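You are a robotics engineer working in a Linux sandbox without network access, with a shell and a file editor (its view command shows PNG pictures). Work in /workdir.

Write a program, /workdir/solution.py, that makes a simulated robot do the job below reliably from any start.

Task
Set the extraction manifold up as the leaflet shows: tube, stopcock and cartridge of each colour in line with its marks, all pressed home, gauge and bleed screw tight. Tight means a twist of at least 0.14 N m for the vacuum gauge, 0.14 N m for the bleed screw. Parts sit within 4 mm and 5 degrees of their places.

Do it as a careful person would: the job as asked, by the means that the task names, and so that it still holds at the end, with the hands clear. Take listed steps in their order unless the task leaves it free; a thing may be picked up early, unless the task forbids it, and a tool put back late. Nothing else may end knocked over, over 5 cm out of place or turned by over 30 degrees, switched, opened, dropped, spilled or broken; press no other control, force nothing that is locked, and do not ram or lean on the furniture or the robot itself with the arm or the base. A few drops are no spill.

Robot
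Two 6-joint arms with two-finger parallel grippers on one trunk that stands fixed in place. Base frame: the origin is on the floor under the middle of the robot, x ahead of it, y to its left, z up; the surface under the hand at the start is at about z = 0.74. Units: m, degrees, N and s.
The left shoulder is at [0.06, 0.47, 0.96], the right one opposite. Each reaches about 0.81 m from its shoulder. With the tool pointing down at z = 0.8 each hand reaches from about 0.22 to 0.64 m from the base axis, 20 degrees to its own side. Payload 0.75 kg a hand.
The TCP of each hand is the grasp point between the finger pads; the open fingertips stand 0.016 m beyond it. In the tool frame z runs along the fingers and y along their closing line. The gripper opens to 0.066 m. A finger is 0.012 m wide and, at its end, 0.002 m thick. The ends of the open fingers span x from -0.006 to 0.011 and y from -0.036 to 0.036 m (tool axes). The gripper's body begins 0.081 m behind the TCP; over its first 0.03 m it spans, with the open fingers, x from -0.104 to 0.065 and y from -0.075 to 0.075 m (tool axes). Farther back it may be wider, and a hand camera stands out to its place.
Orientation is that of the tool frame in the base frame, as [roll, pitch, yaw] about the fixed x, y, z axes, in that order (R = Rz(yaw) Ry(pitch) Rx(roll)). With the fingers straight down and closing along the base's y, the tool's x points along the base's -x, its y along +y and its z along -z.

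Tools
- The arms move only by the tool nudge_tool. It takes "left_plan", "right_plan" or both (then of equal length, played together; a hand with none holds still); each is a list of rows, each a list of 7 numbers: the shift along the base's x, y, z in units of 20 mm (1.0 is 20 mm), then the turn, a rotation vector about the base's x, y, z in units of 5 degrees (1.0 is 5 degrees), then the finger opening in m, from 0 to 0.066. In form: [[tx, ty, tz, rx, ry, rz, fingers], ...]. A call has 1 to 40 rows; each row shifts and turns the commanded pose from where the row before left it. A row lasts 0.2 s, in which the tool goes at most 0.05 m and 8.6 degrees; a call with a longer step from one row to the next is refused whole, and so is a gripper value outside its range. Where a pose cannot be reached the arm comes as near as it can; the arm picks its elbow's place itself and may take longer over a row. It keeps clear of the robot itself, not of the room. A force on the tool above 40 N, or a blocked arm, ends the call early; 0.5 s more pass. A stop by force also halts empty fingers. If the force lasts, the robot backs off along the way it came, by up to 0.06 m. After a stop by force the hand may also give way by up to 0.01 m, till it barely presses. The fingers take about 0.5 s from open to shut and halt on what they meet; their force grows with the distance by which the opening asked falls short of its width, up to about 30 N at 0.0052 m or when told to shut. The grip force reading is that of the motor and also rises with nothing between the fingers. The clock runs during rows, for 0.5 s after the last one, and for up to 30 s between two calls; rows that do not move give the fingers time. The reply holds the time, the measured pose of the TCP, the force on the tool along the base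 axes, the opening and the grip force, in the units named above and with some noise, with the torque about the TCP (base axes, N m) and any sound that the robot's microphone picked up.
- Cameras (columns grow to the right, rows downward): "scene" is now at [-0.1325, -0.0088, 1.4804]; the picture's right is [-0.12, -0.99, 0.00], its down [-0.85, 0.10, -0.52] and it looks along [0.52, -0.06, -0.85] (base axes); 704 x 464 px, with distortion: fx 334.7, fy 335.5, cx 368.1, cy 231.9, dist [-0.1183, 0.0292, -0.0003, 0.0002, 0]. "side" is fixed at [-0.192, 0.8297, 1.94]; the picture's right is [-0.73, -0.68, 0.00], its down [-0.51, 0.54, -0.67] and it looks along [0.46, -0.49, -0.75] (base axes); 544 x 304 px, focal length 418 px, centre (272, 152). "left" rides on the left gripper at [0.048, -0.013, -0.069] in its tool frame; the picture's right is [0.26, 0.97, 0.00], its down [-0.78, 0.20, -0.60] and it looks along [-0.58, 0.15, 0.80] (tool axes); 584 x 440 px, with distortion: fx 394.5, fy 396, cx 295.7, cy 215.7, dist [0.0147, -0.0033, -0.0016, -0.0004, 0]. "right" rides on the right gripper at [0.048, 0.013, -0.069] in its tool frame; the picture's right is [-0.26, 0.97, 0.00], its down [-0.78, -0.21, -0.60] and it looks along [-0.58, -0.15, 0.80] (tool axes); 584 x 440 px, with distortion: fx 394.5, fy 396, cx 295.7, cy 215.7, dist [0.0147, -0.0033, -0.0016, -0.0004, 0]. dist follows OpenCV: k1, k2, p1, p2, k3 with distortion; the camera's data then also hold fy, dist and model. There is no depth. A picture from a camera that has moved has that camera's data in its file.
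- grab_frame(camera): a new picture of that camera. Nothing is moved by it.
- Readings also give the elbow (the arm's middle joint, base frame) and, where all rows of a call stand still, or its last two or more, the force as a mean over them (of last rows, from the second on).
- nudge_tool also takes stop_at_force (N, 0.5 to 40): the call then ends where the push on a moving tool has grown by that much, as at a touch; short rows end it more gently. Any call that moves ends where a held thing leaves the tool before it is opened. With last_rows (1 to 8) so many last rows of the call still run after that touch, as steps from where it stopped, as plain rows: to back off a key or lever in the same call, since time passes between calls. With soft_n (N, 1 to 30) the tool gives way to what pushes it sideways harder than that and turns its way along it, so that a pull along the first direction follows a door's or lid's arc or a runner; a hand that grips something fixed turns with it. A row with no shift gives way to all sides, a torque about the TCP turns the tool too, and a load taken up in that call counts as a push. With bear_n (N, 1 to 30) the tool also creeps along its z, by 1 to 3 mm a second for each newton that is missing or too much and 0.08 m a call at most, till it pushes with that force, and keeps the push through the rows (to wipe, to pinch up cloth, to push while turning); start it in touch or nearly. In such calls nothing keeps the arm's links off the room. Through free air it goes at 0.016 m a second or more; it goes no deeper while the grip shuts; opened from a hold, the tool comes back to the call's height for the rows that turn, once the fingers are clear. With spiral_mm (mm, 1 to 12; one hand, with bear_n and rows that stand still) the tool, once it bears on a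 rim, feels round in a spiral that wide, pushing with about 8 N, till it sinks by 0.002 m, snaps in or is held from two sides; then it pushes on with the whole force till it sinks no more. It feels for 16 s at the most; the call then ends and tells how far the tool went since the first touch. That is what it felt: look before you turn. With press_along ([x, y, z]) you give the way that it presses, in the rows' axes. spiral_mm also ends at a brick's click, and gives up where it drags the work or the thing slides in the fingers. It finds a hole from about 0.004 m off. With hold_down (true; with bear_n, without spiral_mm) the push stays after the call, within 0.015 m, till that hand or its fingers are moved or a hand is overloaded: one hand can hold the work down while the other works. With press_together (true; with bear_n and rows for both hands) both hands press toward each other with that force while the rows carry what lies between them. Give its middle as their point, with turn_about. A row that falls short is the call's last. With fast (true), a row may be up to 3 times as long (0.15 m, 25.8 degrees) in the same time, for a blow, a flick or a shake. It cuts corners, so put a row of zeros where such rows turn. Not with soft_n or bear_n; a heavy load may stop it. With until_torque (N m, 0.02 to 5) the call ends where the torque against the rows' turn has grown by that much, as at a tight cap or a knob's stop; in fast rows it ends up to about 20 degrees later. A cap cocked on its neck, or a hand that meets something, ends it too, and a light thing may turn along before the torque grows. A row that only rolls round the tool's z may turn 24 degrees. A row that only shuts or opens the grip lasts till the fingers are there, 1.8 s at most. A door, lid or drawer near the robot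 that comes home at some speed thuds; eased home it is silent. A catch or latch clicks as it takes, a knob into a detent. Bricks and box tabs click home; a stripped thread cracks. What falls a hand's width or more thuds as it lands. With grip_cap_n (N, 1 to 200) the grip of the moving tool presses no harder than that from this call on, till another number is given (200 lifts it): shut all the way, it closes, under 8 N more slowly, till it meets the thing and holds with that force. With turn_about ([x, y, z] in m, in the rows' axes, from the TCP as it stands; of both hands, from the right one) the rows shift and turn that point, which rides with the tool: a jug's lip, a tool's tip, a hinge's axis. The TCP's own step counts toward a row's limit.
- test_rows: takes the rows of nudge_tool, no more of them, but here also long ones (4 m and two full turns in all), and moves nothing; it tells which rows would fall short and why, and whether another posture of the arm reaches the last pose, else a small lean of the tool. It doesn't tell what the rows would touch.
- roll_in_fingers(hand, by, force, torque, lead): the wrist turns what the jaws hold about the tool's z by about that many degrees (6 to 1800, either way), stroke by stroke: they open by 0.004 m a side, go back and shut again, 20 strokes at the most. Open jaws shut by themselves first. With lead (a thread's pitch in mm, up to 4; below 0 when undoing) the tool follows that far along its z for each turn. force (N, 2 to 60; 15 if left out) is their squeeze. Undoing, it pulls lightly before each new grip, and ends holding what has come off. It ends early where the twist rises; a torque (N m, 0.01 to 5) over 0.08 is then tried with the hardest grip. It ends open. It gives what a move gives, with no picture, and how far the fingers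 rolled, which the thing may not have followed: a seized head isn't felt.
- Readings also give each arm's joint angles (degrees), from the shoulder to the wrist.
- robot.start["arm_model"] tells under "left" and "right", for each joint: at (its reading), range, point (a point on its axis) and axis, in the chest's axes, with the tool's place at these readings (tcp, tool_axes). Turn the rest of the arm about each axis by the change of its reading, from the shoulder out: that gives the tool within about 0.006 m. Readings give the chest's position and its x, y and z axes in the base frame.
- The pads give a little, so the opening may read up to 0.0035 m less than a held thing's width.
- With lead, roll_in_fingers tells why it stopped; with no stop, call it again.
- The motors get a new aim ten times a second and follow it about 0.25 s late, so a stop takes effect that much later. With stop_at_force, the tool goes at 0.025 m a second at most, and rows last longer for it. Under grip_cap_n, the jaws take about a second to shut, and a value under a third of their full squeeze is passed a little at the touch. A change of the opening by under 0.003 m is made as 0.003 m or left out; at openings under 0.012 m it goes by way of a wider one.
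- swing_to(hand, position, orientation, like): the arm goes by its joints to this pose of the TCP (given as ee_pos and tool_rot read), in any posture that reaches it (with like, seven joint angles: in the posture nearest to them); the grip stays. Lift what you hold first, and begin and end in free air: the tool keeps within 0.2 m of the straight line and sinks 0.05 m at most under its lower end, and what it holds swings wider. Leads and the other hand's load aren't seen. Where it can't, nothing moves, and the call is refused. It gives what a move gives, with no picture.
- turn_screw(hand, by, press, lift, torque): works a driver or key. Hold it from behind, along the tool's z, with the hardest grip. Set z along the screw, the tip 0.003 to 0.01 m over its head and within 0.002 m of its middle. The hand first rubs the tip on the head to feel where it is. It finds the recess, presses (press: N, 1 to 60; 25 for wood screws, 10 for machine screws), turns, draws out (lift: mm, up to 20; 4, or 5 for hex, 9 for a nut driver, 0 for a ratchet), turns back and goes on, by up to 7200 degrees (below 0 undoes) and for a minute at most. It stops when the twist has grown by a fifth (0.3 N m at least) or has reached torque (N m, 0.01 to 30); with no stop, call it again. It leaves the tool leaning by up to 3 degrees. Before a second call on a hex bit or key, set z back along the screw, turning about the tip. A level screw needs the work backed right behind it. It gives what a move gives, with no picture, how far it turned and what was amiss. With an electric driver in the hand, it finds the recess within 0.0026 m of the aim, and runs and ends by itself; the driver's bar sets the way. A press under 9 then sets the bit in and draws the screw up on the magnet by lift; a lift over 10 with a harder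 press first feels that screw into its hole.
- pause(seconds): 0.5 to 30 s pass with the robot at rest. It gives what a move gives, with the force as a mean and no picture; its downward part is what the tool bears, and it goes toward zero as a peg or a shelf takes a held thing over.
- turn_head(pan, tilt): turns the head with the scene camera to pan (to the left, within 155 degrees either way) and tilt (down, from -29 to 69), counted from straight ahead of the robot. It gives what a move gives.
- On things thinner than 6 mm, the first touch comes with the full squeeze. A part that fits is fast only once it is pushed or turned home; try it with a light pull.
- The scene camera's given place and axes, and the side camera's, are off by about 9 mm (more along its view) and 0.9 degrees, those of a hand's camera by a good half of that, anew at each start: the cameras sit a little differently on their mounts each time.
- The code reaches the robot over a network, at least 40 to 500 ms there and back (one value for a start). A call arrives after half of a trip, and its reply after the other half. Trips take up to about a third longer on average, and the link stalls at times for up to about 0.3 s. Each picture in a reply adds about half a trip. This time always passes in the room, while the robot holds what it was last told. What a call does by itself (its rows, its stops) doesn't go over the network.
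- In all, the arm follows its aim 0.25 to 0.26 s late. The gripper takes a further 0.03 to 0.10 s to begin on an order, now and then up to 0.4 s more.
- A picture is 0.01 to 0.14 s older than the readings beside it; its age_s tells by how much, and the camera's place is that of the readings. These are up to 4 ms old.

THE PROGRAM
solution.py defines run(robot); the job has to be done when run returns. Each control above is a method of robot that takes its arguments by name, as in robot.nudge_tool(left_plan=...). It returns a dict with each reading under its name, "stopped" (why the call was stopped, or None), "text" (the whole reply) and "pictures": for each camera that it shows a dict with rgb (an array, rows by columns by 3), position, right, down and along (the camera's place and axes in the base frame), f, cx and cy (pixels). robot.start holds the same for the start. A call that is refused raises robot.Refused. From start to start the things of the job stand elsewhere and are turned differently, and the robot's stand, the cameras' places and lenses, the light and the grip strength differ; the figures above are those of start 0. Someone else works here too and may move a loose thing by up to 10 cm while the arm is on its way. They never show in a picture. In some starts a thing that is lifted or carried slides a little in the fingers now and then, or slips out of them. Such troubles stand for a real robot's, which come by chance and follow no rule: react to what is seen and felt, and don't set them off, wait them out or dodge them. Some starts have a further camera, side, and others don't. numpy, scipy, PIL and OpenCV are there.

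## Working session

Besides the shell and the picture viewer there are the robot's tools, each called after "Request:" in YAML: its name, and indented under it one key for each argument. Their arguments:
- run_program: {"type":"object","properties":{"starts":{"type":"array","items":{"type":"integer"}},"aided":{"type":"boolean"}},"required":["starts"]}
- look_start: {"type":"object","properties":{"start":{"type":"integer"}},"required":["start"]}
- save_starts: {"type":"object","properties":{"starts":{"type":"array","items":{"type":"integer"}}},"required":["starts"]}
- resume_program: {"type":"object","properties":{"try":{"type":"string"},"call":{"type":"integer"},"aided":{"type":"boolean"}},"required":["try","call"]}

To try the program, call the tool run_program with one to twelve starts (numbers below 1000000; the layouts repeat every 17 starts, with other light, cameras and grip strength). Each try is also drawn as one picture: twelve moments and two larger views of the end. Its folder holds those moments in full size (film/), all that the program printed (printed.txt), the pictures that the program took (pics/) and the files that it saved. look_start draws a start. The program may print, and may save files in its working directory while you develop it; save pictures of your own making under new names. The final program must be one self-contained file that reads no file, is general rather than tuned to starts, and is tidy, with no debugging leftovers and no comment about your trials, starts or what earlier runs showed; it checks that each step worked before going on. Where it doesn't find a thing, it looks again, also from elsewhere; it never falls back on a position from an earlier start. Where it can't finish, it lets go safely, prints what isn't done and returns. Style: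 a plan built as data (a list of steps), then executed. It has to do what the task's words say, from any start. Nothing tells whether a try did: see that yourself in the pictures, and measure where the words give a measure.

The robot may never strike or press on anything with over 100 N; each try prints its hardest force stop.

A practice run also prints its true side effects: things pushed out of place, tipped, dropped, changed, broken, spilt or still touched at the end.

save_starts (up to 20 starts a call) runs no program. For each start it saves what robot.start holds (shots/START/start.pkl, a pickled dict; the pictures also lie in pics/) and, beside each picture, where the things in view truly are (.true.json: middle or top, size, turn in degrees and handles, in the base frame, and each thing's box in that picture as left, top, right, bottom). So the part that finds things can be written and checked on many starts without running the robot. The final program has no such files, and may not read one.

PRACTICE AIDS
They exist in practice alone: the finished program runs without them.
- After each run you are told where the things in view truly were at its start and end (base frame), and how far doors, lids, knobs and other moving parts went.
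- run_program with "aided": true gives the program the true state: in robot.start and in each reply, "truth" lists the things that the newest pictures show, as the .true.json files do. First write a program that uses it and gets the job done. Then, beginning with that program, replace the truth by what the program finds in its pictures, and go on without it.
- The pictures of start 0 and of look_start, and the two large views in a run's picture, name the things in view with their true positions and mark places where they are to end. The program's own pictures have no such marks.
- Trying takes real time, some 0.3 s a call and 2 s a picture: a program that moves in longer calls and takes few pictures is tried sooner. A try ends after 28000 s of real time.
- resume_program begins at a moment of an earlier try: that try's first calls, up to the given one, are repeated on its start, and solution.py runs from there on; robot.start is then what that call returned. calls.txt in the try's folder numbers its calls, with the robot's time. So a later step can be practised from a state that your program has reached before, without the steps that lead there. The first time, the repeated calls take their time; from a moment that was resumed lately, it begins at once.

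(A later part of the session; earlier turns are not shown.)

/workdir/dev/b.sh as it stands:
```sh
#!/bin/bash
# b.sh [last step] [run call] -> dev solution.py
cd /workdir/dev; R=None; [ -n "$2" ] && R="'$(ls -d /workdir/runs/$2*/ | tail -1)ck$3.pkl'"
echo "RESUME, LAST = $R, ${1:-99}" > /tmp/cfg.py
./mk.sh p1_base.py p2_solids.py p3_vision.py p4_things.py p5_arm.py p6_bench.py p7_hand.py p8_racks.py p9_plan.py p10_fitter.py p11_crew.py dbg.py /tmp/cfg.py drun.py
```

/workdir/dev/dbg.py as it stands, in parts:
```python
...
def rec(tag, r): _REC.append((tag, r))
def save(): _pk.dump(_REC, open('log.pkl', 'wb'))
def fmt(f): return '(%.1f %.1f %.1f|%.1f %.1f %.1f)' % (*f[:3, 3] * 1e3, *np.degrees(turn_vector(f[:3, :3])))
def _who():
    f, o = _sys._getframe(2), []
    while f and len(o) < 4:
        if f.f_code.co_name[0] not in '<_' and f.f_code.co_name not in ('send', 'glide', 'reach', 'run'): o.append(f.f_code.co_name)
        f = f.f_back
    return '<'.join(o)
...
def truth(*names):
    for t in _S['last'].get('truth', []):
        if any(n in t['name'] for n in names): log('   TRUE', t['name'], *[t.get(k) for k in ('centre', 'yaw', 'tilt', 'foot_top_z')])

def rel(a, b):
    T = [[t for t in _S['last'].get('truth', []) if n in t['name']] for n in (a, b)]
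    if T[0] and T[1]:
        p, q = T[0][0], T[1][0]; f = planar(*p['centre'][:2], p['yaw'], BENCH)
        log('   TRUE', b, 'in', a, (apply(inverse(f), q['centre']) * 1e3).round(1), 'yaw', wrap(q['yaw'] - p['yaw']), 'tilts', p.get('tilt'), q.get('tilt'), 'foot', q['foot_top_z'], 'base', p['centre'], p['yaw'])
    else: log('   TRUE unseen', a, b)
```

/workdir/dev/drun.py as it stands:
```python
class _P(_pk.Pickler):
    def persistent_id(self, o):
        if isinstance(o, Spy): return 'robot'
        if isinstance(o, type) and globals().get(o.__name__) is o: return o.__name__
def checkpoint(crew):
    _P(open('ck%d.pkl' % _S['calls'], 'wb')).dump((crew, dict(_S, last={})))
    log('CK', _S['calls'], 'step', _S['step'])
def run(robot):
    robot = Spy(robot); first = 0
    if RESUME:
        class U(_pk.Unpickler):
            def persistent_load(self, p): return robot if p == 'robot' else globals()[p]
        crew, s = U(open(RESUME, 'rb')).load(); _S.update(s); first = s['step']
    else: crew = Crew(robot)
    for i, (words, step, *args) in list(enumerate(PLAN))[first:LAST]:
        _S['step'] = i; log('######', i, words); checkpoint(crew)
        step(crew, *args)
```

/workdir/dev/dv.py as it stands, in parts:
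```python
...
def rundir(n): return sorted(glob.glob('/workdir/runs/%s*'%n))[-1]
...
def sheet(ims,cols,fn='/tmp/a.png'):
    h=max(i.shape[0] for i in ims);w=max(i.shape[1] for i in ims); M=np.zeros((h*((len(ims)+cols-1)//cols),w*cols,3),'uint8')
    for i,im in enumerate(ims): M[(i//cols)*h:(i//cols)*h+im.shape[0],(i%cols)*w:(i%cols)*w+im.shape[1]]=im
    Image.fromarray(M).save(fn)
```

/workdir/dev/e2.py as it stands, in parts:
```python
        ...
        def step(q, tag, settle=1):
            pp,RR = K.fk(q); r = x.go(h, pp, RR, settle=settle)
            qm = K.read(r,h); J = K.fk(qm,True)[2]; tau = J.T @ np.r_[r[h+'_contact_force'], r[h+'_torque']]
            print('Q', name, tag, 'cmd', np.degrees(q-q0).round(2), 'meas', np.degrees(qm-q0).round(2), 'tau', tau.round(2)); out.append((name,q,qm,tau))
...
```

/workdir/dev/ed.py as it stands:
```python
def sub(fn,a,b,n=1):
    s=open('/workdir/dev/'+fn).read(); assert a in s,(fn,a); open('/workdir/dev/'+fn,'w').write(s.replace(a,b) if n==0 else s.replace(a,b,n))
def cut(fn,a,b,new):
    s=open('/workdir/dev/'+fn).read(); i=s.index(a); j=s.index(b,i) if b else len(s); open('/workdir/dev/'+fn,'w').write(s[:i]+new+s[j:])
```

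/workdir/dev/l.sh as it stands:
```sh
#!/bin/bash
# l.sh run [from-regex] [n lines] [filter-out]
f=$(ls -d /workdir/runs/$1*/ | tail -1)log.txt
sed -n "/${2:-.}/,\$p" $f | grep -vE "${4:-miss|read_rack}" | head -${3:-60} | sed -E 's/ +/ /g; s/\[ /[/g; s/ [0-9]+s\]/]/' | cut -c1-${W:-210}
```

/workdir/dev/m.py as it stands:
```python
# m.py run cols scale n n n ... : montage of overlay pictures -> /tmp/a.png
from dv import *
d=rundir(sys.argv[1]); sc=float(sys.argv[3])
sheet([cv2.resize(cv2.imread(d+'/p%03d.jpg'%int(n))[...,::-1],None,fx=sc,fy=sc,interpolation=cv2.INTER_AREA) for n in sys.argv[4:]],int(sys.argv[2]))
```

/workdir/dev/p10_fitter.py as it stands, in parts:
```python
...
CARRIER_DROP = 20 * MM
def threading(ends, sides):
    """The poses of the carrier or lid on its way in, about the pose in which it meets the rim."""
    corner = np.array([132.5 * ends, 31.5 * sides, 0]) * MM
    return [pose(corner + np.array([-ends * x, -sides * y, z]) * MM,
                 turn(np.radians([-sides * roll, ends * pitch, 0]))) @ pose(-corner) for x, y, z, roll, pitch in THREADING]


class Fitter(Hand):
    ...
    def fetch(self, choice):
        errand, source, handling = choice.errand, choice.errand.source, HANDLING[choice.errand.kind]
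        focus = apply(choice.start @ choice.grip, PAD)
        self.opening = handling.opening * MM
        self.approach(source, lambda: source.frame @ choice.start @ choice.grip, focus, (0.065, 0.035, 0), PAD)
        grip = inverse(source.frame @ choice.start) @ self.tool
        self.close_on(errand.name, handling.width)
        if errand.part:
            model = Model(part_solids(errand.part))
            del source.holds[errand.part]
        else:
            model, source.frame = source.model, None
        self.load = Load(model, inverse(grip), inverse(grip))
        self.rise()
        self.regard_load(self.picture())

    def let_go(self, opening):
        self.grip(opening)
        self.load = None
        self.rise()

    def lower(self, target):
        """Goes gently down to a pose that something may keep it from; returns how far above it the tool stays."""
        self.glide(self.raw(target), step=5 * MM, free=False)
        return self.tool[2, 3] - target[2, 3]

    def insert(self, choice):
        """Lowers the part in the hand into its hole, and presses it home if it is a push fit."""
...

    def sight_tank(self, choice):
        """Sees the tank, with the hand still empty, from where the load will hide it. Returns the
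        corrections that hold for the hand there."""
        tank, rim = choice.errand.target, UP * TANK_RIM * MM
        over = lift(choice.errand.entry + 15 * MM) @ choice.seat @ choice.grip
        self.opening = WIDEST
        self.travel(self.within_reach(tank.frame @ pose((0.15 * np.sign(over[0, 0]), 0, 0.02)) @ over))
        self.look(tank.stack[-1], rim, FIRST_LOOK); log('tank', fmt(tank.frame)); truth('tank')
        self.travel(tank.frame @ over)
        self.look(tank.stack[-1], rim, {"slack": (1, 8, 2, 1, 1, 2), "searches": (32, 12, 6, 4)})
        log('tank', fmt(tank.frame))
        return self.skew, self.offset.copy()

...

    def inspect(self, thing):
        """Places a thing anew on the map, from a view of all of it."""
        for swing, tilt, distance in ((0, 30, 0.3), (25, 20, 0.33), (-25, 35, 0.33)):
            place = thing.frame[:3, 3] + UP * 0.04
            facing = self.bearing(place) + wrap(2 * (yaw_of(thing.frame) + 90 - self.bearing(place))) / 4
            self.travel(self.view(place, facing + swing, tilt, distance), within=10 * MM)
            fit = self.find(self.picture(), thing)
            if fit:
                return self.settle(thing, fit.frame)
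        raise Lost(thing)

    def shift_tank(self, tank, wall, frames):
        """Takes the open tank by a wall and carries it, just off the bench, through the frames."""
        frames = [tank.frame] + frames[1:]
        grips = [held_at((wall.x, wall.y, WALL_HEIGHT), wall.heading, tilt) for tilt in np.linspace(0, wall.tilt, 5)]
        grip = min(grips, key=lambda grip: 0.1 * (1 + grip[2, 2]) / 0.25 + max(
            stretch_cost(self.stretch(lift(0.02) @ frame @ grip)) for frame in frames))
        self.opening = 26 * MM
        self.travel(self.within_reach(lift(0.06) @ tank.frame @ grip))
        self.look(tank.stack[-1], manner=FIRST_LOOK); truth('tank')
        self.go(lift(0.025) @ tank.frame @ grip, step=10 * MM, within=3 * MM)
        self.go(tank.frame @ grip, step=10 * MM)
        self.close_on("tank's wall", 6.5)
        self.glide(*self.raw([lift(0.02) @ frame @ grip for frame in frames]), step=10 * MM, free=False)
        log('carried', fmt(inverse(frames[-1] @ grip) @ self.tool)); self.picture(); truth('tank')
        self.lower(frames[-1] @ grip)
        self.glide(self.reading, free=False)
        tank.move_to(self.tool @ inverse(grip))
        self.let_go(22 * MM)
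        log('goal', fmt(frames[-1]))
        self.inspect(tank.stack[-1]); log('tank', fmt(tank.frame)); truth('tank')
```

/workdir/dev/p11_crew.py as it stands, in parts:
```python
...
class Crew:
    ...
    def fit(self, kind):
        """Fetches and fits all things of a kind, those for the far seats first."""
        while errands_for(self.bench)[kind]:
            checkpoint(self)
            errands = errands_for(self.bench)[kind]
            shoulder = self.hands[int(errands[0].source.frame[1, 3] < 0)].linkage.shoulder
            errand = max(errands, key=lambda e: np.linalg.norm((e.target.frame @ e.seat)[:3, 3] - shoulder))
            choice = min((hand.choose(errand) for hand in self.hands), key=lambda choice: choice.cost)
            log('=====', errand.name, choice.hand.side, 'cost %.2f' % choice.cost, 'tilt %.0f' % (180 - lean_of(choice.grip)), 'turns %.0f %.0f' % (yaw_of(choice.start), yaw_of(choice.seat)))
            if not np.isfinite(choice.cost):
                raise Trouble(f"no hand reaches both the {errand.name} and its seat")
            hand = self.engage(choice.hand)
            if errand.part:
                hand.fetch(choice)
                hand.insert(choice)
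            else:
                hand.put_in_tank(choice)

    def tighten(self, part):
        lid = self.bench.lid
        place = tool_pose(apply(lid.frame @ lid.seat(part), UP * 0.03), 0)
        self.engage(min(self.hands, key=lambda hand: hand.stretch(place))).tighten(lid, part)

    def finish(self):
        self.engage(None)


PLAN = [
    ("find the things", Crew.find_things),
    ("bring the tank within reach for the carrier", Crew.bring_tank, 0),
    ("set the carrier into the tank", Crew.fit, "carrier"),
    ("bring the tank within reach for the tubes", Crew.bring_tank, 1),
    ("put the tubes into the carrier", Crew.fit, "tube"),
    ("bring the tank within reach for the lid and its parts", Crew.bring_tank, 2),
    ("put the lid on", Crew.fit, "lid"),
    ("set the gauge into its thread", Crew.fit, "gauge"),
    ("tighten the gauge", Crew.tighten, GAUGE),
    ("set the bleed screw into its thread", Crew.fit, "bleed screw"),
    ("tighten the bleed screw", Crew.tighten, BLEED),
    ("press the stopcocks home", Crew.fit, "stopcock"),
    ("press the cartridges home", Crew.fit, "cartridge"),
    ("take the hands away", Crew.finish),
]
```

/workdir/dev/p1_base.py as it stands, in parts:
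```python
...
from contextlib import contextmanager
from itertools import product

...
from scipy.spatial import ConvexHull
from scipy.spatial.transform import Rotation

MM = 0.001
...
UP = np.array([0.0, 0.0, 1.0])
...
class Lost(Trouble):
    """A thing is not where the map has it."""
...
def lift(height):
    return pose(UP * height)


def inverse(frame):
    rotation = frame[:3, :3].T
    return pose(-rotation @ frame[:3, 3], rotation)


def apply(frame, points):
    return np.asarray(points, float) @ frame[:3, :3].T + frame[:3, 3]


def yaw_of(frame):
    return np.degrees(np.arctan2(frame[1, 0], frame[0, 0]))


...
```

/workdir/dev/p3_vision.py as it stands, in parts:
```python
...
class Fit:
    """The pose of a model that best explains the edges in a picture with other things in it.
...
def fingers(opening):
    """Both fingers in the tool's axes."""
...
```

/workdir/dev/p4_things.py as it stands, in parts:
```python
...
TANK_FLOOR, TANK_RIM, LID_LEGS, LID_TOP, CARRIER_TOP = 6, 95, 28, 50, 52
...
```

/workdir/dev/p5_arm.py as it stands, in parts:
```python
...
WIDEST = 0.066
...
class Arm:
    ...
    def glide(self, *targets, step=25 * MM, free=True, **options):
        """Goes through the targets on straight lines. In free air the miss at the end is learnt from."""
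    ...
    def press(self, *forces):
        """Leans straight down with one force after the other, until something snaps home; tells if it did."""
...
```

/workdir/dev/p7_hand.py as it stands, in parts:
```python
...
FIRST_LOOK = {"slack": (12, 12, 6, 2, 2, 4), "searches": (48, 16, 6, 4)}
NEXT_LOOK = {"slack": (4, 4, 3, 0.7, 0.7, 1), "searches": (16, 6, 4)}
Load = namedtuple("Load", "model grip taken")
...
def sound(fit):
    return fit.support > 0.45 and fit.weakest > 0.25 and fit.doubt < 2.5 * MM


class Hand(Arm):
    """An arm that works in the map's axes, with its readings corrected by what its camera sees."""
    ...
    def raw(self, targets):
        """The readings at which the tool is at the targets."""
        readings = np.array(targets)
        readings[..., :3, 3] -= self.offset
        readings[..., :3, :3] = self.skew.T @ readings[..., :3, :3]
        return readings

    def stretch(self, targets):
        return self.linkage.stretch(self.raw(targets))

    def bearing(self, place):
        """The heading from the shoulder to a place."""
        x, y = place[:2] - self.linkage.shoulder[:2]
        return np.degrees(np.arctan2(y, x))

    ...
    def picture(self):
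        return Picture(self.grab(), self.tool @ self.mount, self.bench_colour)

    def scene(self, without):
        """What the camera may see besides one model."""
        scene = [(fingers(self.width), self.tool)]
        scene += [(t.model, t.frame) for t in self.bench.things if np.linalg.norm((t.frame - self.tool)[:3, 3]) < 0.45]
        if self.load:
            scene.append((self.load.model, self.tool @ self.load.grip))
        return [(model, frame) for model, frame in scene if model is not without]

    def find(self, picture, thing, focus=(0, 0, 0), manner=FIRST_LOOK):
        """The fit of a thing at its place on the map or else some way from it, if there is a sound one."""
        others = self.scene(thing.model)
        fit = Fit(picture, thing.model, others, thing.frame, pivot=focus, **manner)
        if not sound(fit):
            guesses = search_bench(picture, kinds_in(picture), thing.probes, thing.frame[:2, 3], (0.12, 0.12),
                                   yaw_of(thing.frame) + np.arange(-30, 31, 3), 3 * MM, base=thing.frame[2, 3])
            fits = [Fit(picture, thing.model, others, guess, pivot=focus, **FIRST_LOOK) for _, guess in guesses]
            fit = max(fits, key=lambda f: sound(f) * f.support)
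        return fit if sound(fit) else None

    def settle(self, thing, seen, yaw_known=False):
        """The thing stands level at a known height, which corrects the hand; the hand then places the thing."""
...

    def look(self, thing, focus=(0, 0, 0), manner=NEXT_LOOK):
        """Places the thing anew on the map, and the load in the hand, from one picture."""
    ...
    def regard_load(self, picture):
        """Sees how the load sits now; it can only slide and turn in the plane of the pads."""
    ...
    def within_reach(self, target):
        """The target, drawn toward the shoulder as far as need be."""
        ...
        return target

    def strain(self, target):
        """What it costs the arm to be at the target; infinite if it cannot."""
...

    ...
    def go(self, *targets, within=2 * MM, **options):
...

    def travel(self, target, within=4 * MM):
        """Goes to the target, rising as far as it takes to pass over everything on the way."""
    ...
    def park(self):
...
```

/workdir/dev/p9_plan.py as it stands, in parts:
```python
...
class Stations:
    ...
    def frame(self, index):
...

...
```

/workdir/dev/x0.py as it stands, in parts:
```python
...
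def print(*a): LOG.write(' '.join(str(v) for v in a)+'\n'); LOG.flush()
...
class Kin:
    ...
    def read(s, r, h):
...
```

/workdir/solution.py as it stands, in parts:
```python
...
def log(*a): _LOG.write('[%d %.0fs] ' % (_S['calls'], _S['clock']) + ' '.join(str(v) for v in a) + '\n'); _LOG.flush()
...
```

```bash
cd /workdir/dev; python - <<'E'
from ed import *
sub('drun.py','''        step(crew, *args)
''','''        try: step(crew, *args)
        except Exception:
            import traceback; log('CRASH', ' / '.join(l.strip() for l in traceback.format_exc().split('\\n') if l.startswith('  File') or not l.startswith(' ')).replace('File "solution.py", line', '')); print('failed in', words); return
''')
E
for s in 0 4 5; do echo == $s; grep -E "fit p" ../runs/021_start$s/log.txt | tail -4 | cut -c1-130; done; for s in 2 3 7; do echo == $s; ./l.sh 021_start$s '=====' 40 'miss|<go<|go<|fetch|nudge|regard'; done
```

```text
== 0
[36 98s]    fit p12 find<look<sight_tank<put_in_tank s0.77 w0.12 d0.82 n326 ch [ 5.4  0.9 -1.3] [-0.2 -0.6  0.2]
[36 98s]    fit p12 find<look<sight_tank<put_in_tank s0.70 w0.07 d0.93 n322 ch [-22.5  -5.4  -1.5] [-0.1 -0.2  0.2]
[36 98s]    fit p12 find<look<sight_tank<put_in_tank s0.44 w0.01 d2.80 n362 ch [-8.  -5.1 -1.5] [ 0.  -0.4  0.2]
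[36 98s]    fit p12 find<look<sight_tank<put_in_tank s0.77 w0.12 d0.82 n325 ch [ 1.9 -4.8 -1.2] [-0.2 -0.6  0.2]
== 4
[22 64s]    fit p10 find<look<shift_tank<bring_tank s0.65 w0.46 d4.19 n173 ch [-2.5 -6.7  7.1] [-0.7  0.5  1.8]
[22 64s]    fit p10 find<look<shift_tank<bring_tank s0.66 w0.14 d12.04 n198 ch [-0.  -5.6  7. ] [-0.8 -0.2  1.7]
[22 64s]    fit p10 find<look<shift_tank<bring_tank s0.64 w0.39 d12.27 n209 ch [-0.  -8.2  5.9] [-0.9 -0.7  1.6]
[22 64s]    fit p10 find<look<shift_tank<bring_tank s0.75 w0.22 d5.71 n148 ch [ 4.9 -5.6  7.1] [-0.8 -0.2  1.7]
== 5
[22 62s]    fit p10 find<look<shift_tank<bring_tank s0.87 w0.69 d2.82 n136 ch [2.5 5.5 2.8] [0.8 0.9 1.8]
[22 62s]    fit p10 find<look<shift_tank<bring_tank s0.80 w0.43 d12.10 n119 ch [-0.  -2.3  0.5] [0.7 1.3 1.8]
[22 62s]    fit p10 find<look<shift_tank<bring_tank s0.79 w0.07 d11.81 n151 ch [0.7 5.8 1.7] [ 0.8  1.1 -4.2]
[22 62s]    fit p10 find<look<shift_tank<bring_tank s0.79 w0.12 d12.14 n121 ch [-0.   5.3  2.5] [0.  0.3 1.9]
== 2
[36] ===== carrier left cost 0.07 tilt 8 turns 0 0
[39] fit p13 find<look<sight_tank<put_in_tank s0.75 w0.47 d0.61 n389 ch [3.8 22.1 -3.8] [1.6 -1.4 2.1]
[39] tank (326.7 -27.8 740.0|0.0 0.0 -88.1)
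[39] TRUE manifold tank [0.31, -0.028, 0.787] -92.0 0 [0.74, 0.835]
[41] fit p14 find<look<sight_tank<put_in_tank s0.68 w0.36 d0.94 n229 ch [0.5 -13. 1.6] [0.1 -0.2 1.2]
[41] tank (313.6 -28.6 740.0|0.0 0.0 -86.9)
[57] fit p20 put_in_tank<fit s0.32 w0.32 d1.53 n42 ch [0. 1. -0.] [0. 0. 0.3]
[57] tank (313.6 -28.6 740.0|0.0 0.0 -86.9) (314.7 -28.5 740.0|0.0 -0.0 -86.6) grip (1.8 0.1 60.5|0.1 172.2 -0.4)
[57] TRUE carrier in tank [-8.6 45.7 163. ] yaw -1.0 tilts 0 1 foot [0.86, 0.945] base [0.31, -0.028, 0.787] -92.0
[60] rel (0.4 -0.1 116.3|0.0 -1.1 -0.0)
[60] TRUE carrier in tank [-3. 0.9 157. ] yaw -1.0 tilts 0 2 foot [0.852, 0.943] base [0.31, -0.028, 0.787] -92.0
[63] TRUE carrier in tank [0.1 -3. 158. ] yaw 0.0 tilts 0 11 foot [0.843, 0.952] base [0.31, -0.028, 0.787] -92.0
[65] TRUE carrier in tank [3. 0.2 118. ] yaw 0.0 tilts 0 2 foot [0.81, 0.905] base [0.31, -0.026, 0.787] -93.0
[67] TRUE carrier in tank [-0.1 1. 69. ] yaw 0.0 tilts 0 0 foot [0.766, 0.852] base [0.31, -0.026, 0.787] -93.0
[70] fit p24 find<look<put_in_tank<fit s0.94 w0.86 d1.17 n246 ch [1. -1. 0.4] [0.9 0.2 -0.6]
[70] TRUE carrier in tank [1. 0.1 48. ] yaw 0.0 tilts 0 0 foot [0.746, 0.83] base [0.31, -0.026, 0.787] -93.0
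== 3
[19] ===== carrier left cost 0.06 tilt 0 turns 0 0
[21] fit p10 find<look<sight_tank<put_in_tank s0.77 w0.47 d0.47 n416 ch [-21.1 -8.1 1.6] [1.2 2.8 -5.3]
[21] tank (419.2 64.4 740.0|0.0 0.0 -10.7)
[21] TRUE manifold tank [0.423, 0.066, 0.787] 169.0 0 [0.74, 0.835]
[23] fit p11 find<look<sight_tank<put_in_tank s0.82 w0.63 d0.90 n277 ch [0.9 -0.4 2.2] [-1.3 -0.4 -0.7]
[23] tank (419.9 65.4 740.0|0.0 0.0 -11.4)
[35] fit p16 put_in_tank<fit s0.86 w0.86 d1.47 n60 ch [-0. 0.4 0.2] [0.2 0. 0.3]
[35] tank (419.9 65.4 740.0|0.0 0.0 -11.4) (420.0 66.2 740.2|0.2 -0.0 -11.2) grip (2.5 -0.0 59.2|-0.6 -179.5 -0.8)
[35] TRUE carrier in tank [1.7 -45.5 160. ] yaw -180.0 tilts 0 1 foot [0.857, 0.944] base [0.423, 0.066, 0.787] 169.0
[37] rel (-1.3 1.4 114.3|-0.1 0.2 0.0)
[37] TRUE carrier in tank [2.5 -2.6 155. ] yaw -180.0 tilts 0 0 foot [0.852, 0.938] base [0.423, 0.066, 0.787] 169.0
[42] TRUE carrier in tank [-2.2 -4.5 160. ] yaw -180.0 tilts 0 13 foot [0.843, 0.958] base [0.423, 0.066, 0.787] 169.0
[44] TRUE carrier in tank [-0.2 1. 119. ] yaw -180.0 tilts 0 1 foot [0.814, 0.904] base [0.422, 0.067, 0.787] 169.0
[46] TRUE carrier in tank [0. 0. 66.] yaw 179.0 tilts 0 1 foot [0.763, 0.849] base [0.422, 0.067, 0.787] 169.0
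[49] fit p20 find<look<put_in_tank<fit s0.94 w0.82 d0.74 n304 ch [-0.1 1.3 1.7] [0.1 0.6 -0.1]
[49] TRUE carrier in tank [0.2 -1. 48. ] yaw 179.0 tilts 0 0 foot [0.746, 0.83] base [0.422, 0.067, 0.787] 169.0
== 7
[32] ===== carrier left cost 0.25 tilt 24 turns 0 0
[34] fit p12 find<look<sight_tank<put_in_tank s0.79 w0.51 d0.63 n224 ch [-6.9 3.7 1.1] [-0. 0.3 1.1]
[34] tank (453.8 -15.6 740.0|0.0 0.0 -57.3)
[34] TRUE manifold tank [0.46, -0.008, 0.787] -55.0 0 [0.74, 0.835]
[36] fit p13 find<look<sight_tank<put_in_tank s0.75 w0.53 d1.03 n181 ch [0.4 4. 0.7] [-0.1 -0.2 0.2]
[36] tank (457.4 -13.6 740.0|0.0 0.0 -57.1)
[47] fit p18 put_in_tank<fit s0.00 w0.00 d2.20 n41 ch [-0. 0.3 -0. ] [0. 0. 0.]
[47] tank (457.4 -13.6 740.0|0.0 0.0 -57.1) (457.6 -13.4 740.0|0.0 0.0 -57.1) grip (-0.6 -0.0 60.1|-0.2 155.9 0.2)
[47] TRUE carrier in tank [-54.6 85.9 161. ] yaw -1.0 tilts 0 1 foot [0.858, 0.944] base [0.458, -0.076, 0.787] -55.0
[50] rel (0.2 1.3 114.7|0.1 -0.1 0.2)
[50] TRUE carrier in tank [-54.8 42. 156. ] yaw 0.0 tilts 0 1 foot [0.853, 0.939] base [0.458, -0.076, 0.787] -55.0
[53] TRUE carrier in tank [-49.6 37.2 162. ] yaw 0.0 tilts 0 13 foot [0.845, 0.958] base [0.458, -0.076, 0.787] -55.0
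[55] TRUE carrier in tank [-49.8 42.2 137. ] yaw 0.0 tilts 0 0 foot [0.835, 0.919] base [0.458, -0.076, 0.787] -55.0
[57] TRUE carrier in tank [-37.9 52.2 135. ] yaw 1.0 tilts 0 18 foot [0.824, 0.925] base [0.458, -0.076, 0.787] -55.0
[60] fit p22 find<look<put_in_tank<fit s0.35 w0.12 d8.26 n61 ch [-4.5 7. -2.5] [-0.3 0.4 0.2]
[60] fit p22 find<look<put_in_tank<fit s0.33 w0.14 d5.40 n163 ch [-4.5 0.3 -2. ] [0.1 0.2 1.4]
[60] fit p22 find<look<put_in_tank<fit s0.20 w0.11 d5.24 n224 ch [1. 0. -0.9] [-0.1 0.5 0.9]
[60] fit p22 find<look<put_in_tank<fit s0.32 w0.08 d5.51 n135 ch [4.3 -3.6 1. ] [0.2 -0.3 3.3]
```

```bash
cd /workdir/dev; python - <<'E'
from dv import *
r=lambda s,n:cv2.imread(rundir('021_start%d'%s)+'/p%03d.jpg'%n)[...,::-1]
sheet([r(0,12),r(4,10),r(2,13),r(3,10)],2)
E
```

```text
(no output)
```

View /tmp/a.png

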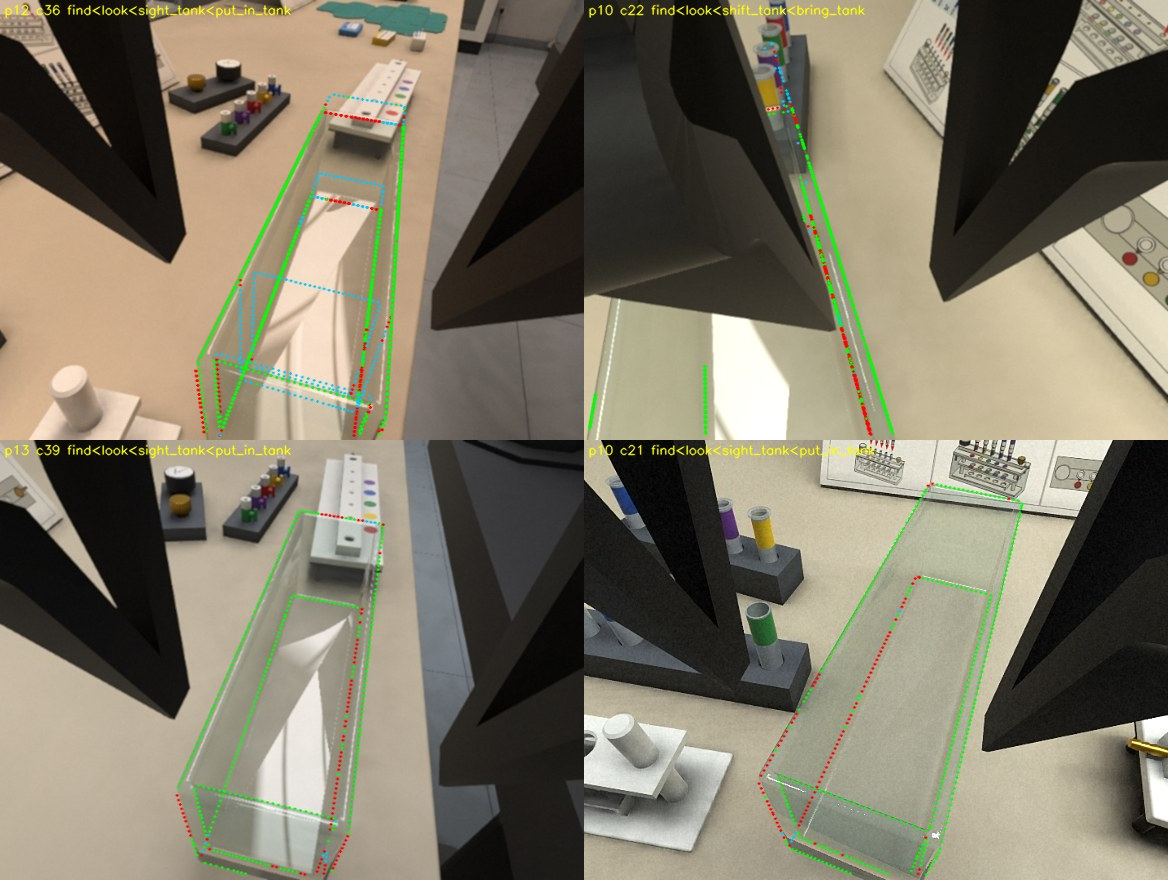

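```bash
cd /workdir/dev; python - <<'E'
from ed import *
cut('p10_fitter.py','    def sight_tank','    def inspect(self','''    def limb(self, tool):
        """Points along the gripper and the forearm."""
        body, wrist = apply(tool, [-UP * 0.09, -UP * self.linkage.hand])
        return np.vstack([np.linspace(body, wrist, 4), np.linspace(wrist, self.linkage.shoulder + UP * 0.25, 8)])

    def viewpoints(self, thing, height, distances, shunned=None):
        """Poses from which all of a thing shows, the best first; they keep away from the shunned points."""
        place, rated = thing.frame[:3, 3] + UP * height, []
        for swing, tilt, distance in product(range(-60, 61, 20), (30, 20, 10), distances):
            heading = self.bearing(place) + swing
            view = self.view(place, heading, tilt, distance)
            cost = self.strain(view) + abs(swing) / 250 - tilt / 100 + distance
            cost += 0.4 * np.cos(np.radians(heading - yaw_of(thing.frame))) ** 2
            if shunned is not None and cdist(self.limb(view), shunned).min() < 0.25:
                continue
            if np.isfinite(cost):
                rated.append((cost, heading, view))
        while rated:
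            _, heading, view = min(rated, key=lambda rating: rating[0])
            rated = [rating for rating in rated if abs(rating[1] - heading) > 1]
            yield view

    def watch(self, holder, tank):
        """From where it is, sees how the other hand's load stands to the tank, and corrects that hand
        by it. Tells whether it saw both."""
        picture, (model, grip, _) = self.picture(), holder.load
        grasp = fingers(holder.width)
        load = Fit(picture, model, self.scene(None) + [(grasp, holder.tool)], holder.tool @ grip, **FAR_LOOK)
        others = [(model, load.frame), (grasp, load.frame @ inverse(grip))]
        fit = sound(load) and self.find(picture, tank, UP * TANK_RIM * MM, FAR_LOOK, others)
        if fit:
            holder.settle(tank, holder.tool @ grip @ inverse(load.frame) @ fit.frame)
            log('rel', fmt(inverse(fit.frame) @ load.frame)); rel('tank', holder.held)
        return bool(fit)

''')
cut('p10_fitter.py','    def inspect(self','    def shift_tank','''    def inspect(self, thing):
        """Places a thing anew on the map, from a view of all of it."""
        for view in islice(self.viewpoints(thing, 0.04, (0.3, 0.34)), 3):
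            self.travel(view, within=10 * MM)
            fit = self.find(self.picture(), thing)
            if fit:
                return self.settle(thing, fit.frame)
        raise Lost(thing)

''')
sub('p10_fitter.py','''        self.look(tank.stack[-1], manner=FIRST_LOOK); truth('tank')
        self.go(lift(0.025)''','''        marker = tank.stack[-1]
        fit = Fit(self.picture(), marker.model, self.scene(marker.model), marker.frame, **FIRST_LOOK); truth('tank')
        if fit.support < 0.5:
            raise Lost(marker)
        self.settle(marker, fit.frame)
        self.go(lift(0.025)''')
sub('p10_fitter.py',"        self.load = Load(model, inverse(grip), inverse(grip))\n","        self.load = Load(model, inverse(grip), inverse(grip)); self.held = errand.kind\n")
sub('p1_base.py','import product','import islice, product')
sub('p1_base.py','from scipy.spatial.transform','from scipy.spatial.distance import cdist\nfrom scipy.spatial.transform')
sub('p7_hand.py','NEXT_LOOK = {','FAR_LOOK = {"slack": (15, 15, 10, 3, 3, 5), "searches": (40, 12, 6, 4)}\nNEXT_LOOK = {')
sub('p7_hand.py','manner=FIRST_LOOK):','manner=FIRST_LOOK, others=()):')
sub('p7_hand.py','        others = self.scene(thing.model)\n','        others = self.scene(thing.model) + list(others)\n')
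sub('p7_hand.py','< 0.45]','< 0.55]')
sub('p11_crew.py','''            if errand.part:
                hand.fetch(choice)
                hand.insert(choice)
            else:
                hand.put_in_tank(choice)
''','''            hand.fetch(choice)
            if errand.part:
                hand.insert(choice)
            else:
                self.put_in_tank(choice)

    def put_in_tank(self, choice):
        """One hand threads the carrier or the lid into the tank, which it hides from that hand's camera.
        The other hand watches."""
        holder, errand = choice.hand, choice.errand
        watcher = self.hands[1 - self.hands.index(holder)]
        thing, tank = errand.source, errand.target

        def at(change):
            return tank.frame @ lift(errand.entry) @ choice.seat @ change @ inverse(holder.load.grip)

        def watch():
            holder.regard_load(holder.picture())
            while not (watcher.watching and watcher.watch(holder, tank)):
                view = next(views, None)
                if view is None:
                    raise Lost(tank)
                watcher.travel(view, within=10 * MM)
                watcher.watching = True

        way = min((threading(*corner) for corner in product((1, -1), repeat=2)), key=lambda way: holder.stretch(at(way[0])))
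        watcher.watching, watcher.opening = False, WIDEST
        views = watcher.viewpoints(tank, 0.13, (0.36, 0.4, 0.45), np.vstack([holder.limb(at(step)) for step in way]))
        holder.travel(holder.within_reach(at(lift(0.04))))
        watch()
        holder.go(at(lift(0.015) @ way[0]), step=15 * MM, within=4 * MM)
        watch()
        holder.go(at(way[0]), step=8 * MM, within=2 * MM)
        holder.glide(*holder.raw([at(step) for step in way[1:]]), step=4 * MM, free=False)
        watch()
        holder.lower(at(lift((CARRIER_DROP if errand.kind == "carrier" else 0) - errand.entry)))
        watch()
        if errand.kind == "lid":
            holder.press(6, 12)
        thing.frame, thing.stack = tank.frame @ choice.seat, tank.stack
        tank.stack.append(thing)
        holder.let_go(holder.width + 6 * MM)
        holder.look(thing, manner=FIRST_LOOK); rel('tank', thing.name)
        watcher.park()
''')
s=open('dbg.py').read()+'''
_settle0 = Hand.settle
def _settle(self, thing, seen, *a, **k):
    rec(_who(), dict(side=self.side, reading=self.reading, joints=self.joints, in_tool=inverse(self.tool) @ seen, name=thing.name, z=thing.frame[2, 3], holds={tuple(p): v for p, v in thing.holds.items()}, truth=_S['last'].get('truth'), load=bool(self.load), mount=self.mount)); save()
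    return _settle0(self, thing, seen, *a, **k)
Hand.settle = _settle
'''
open('dbg.py','w').write(s)
E
./b.sh 99
```

```text
(no output)
```

Request:
run_program:
  starts: [2]
  aided: true

```text
start 2: the program ran to its end; ended at 196 s after 75 calls; force stops 0; side effects: none; picture: runs/022_start2/film.png
truly, at the start (base frame, m): manifold tank middle [0.387, -0.079, 0.787], turned -160.0 degrees; tube carrier middle [0.265, 0.291, 0.782], turned -86.0 degrees; manifold lid middle [0.296, -0.337, 0.765], turned -88.0 degrees; red collection tube middle [0.42, 0.253, 0.781], turned -63.0 degrees; yellow collection tube middle [0.37, 0.352, 0.781], turned -63.0 degrees; green collection tube middle [0.436, 0.22, 0.781], turned -63.0 degrees; blue collection tube middle [0.386, 0.319, 0.781], turned -63.0 degrees; purple collection tube middle [0.403, 0.286, 0.781], turned -63.0 degrees; red stopcock middle [0.41, -0.357, 0.766], turned -96.0 degrees; red cartridge middle [0.515, 0.328, 0.781], turned -87.0 degrees; yellow stopcock middle [0.405, -0.394, 0.766], turned -96.0 degrees; yellow cartridge middle [0.521, 0.217, 0.781], turned -87.0 degrees; green stopcock middle [0.418, -0.284, 0.766], turned -96.0 degrees; green cartridge middle [0.517, 0.291, 0.781], turned -87.0 degrees; blue stopcock middle [0.401, -0.431, 0.766], turned -96.0 degrees; blue cartridge middle [0.513, 0.365, 0.781], turned -87.0 degrees
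truly, at the end (base frame, m): manifold tank middle [0.309, -0.026, 0.787], turned -92.0 degrees; tube carrier middle [0.31, -0.028, 0.788], turned -92.0 degrees; manifold lid middle [0.296, -0.337, 0.765], turned -88.0 degrees; red collection tube middle [0.42, 0.253, 0.781], turned -63.0 degrees; yellow collection tube middle [0.37, 0.352, 0.781], turned -63.0 degrees; green collection tube middle [0.436, 0.22, 0.781], turned -63.0 degrees; blue collection tube middle [0.386, 0.319, 0.781], turned -63.0 degrees; purple collection tube middle [0.403, 0.286, 0.781], turned -63.0 degrees; red stopcock middle [0.41, -0.357, 0.766], turned -96.0 degrees; red cartridge middle [0.515, 0.328, 0.781], turned -87.0 degrees; yellow stopcock middle [0.405, -0.394, 0.766], turned -96.0 degrees; yellow cartridge middle [0.521, 0.217, 0.781], turned -87.0 degrees; green stopcock middle [0.418, -0.284, 0.766], turned -96.0 degrees; green cartridge middle [0.517, 0.291, 0.781], turned -87.0 degrees; blue stopcock middle [0.401, -0.431, 0.766], turned -96.0 degrees; blue cartridge middle [0.513, 0.365, 0.781], turned -87.0 degrees
failed in put the tubes into the carrier
```

```bash
cd /workdir/dev; ./l.sh 022 '=====' 120 'miss|<go<|go<|<fetch|regard|CK|approach'
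```

```text
[36] ===== carrier left cost 0.07 tilt 8 turns 0 0
[53] fit p19 watch<watch<put_in_tank<fit s0.81 w0.68 d1.40 n409 ch [-10.2 -17.1 0.1] [-2.2 -0.8 -2.6]
[53] fit p19 find<watch<watch<put_in_tank s0.84 w0.67 d1.90 n230 ch [-6.1 -10.5 -2.6] [0.1 -0.1 0.9]
[53] rel (-3.9 -7.8 139.9|-3.2 -0.6 -3.4)
[53] TRUE carrier in tank [-3.8 -6.1 180. ] yaw -4.0 tilts 0 3 foot [0.874, 0.965] base [0.309, -0.026, 0.787] -92.0
[57] fit p21 watch<watch<put_in_tank<fit s0.52 w0.15 d1.82 n468 ch [20.2 -15.9 -5.8] [-0.2 -0.1 -2.1]
[59] fit p22 watch<watch<put_in_tank<fit s0.59 w0.28 d1.90 n266 ch [-18.9 -16.3 5.9] [-0.1 1.3 -2.1]
[59] fit p22 find<watch<watch<put_in_tank s0.75 w0.61 d4.24 n174 ch [-17. -17.1 5.2] [0.8 1.3 -2.5]
[59] fit p22 find<watch<watch<put_in_tank s0.45 w0.08 d6.34 n208 ch [-0. -6.9 -1.6] [0.2 0. -0.4]
[59] fit p22 find<watch<watch<put_in_tank s0.62 w0.05 d7.69 n172 ch [14.5 -11.4 -5.3] [0.3 -0.8 -3.7]
[59] fit p22 find<watch<watch<put_in_tank s0.74 w0.58 d4.33 n180 ch [11. -16.4 0.8] [0.5 1.5 -1.9]
[61] fit p23 watch<watch<put_in_tank<fit s0.76 w0.74 d1.26 n403 ch [-17.6 -11.6 -5.1] [-0. -0.5 -1.6]
[61] fit p23 find<watch<watch<put_in_tank s0.80 w0.39 d2.31 n174 ch [-12.6 -10.2 -5.7] [0. -0.3 -1.9]
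[61] rel (3.7 3.5 133.5|12.0 -3.4 0.0)
[61] TRUE carrier in tank [2.2 -4.9 172. ] yaw 0.0 tilts 0 12 foot [0.858, 0.966] base [0.309, -0.026, 0.787] -92.0
[63] nudge l 36 put_in_tank<fit F [-8.9 19.6 1.5] w37.1 z875.6
[65] fit p25 watch<watch<put_in_tank<fit s0.87 w0.83 d1.42 n392 ch [-13.8 -11.2 -4.7] [-0.8 -0.6 -1.7]
[65] fit p25 find<watch<watch<put_in_tank s0.86 w0.41 d2.07 n180 ch [-15.3 -10. -5.5] [0.1 -0.5 -1.6]
[65] rel (1.4 0.2 79.0|-0.3 -1.0 -0.7)
[65] TRUE carrier in tank [2. 1.1 119. ] yaw 0.0 tilts 0 0 foot [0.816, 0.902] base [0.309, -0.026, 0.787] -92.0
[66] nudge l 13 lower<put_in_tank<fit F [-0.7 -1.3 4.1] w37.1 z824.3
[68] fit p27 watch<watch<put_in_tank<fit s0.72 w0.62 d1.61 n375 ch [-13.4 -9.4 -5.8] [0.7 -0.3 -1.1]
[68] fit p27 find<watch<watch<put_in_tank s0.87 w0.63 d1.98 n159 ch [-14.1 -9.7 -5.5] [-0.1 -0.5 -1.9]
[68] rel (1.7 -1.2 27.3|0.8 -0.0 -0.4)
[68] TRUE carrier in tank [1. 0. 67.] yaw 0.0 tilts 0 1 foot [0.764, 0.851] base [0.309, -0.027, 0.787] -92.0
[71] fit p28 find<look<put_in_tank<fit s0.89 w0.47 d1.24 n258 ch [-2.1 0.9 5.7] [-0.1 0.5 0.1]
[71] TRUE carrier in tank [2. 1.1 48. ] yaw 0.0 tilts 0 0 foot [0.746, 0.83] base [0.309, -0.026, 0.787] -92.0
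[72] ###### 3 bring the tank within reach for the tubes
[72] ###### 4 put the tubes into the carrier
[72] ===== purple tube left cost 0.23 tilt 24 turns 0 0
```

```bash
cd /workdir/dev; tail -8 ../runs/022_start2/log.txt | cut -c1-420; python m.py 022 3 0.75 19 21 22 23 27 29
```

```text
[73 194s]       miss [ 4.7 -2.8  6.9] [-0.2 -1.1  0.1]
[74 195s]     nudge l 3 go<travel<approach<fetch  F [ 0.1 -0.8  4.4] w25.3 z884.4
[74 195s]       miss [-1.9  0.  -0.8] [-0.2  0.4 -0.1]
[75 195s]    fit p29 find<look<approach<fetch s0.43 w0.10 d2.76 n140 ch [  8.3 -13.1  -7.8] [0.4 0.7 1.9]
[75 195s]    fit p29 find<look<approach<fetch s0.12 w0.03 d5.85 n164 ch [-4.  14.8  0.2] [ 0.4 -0.  -0.3]
[75 195s]    fit p29 find<look<approach<fetch s0.19 w0.02 d3.73 n248 ch [-1.6  6.1  1.5] [ -0.6   1.6 -11.2]
[75 195s]    fit p29 find<look<approach<fetch s0.28 w0.12 d5.31 n104 ch [11.1 -2.2  4.1] [-0.9  0.6  1.1]
[75 195s] CRASH Traceback (most recent call last): /  1847, in run /  1689, in fit /  1479, in fetch /  1457, in approach /  1073, in look / <run_path>.Lost: the tube rack was not found / 
```

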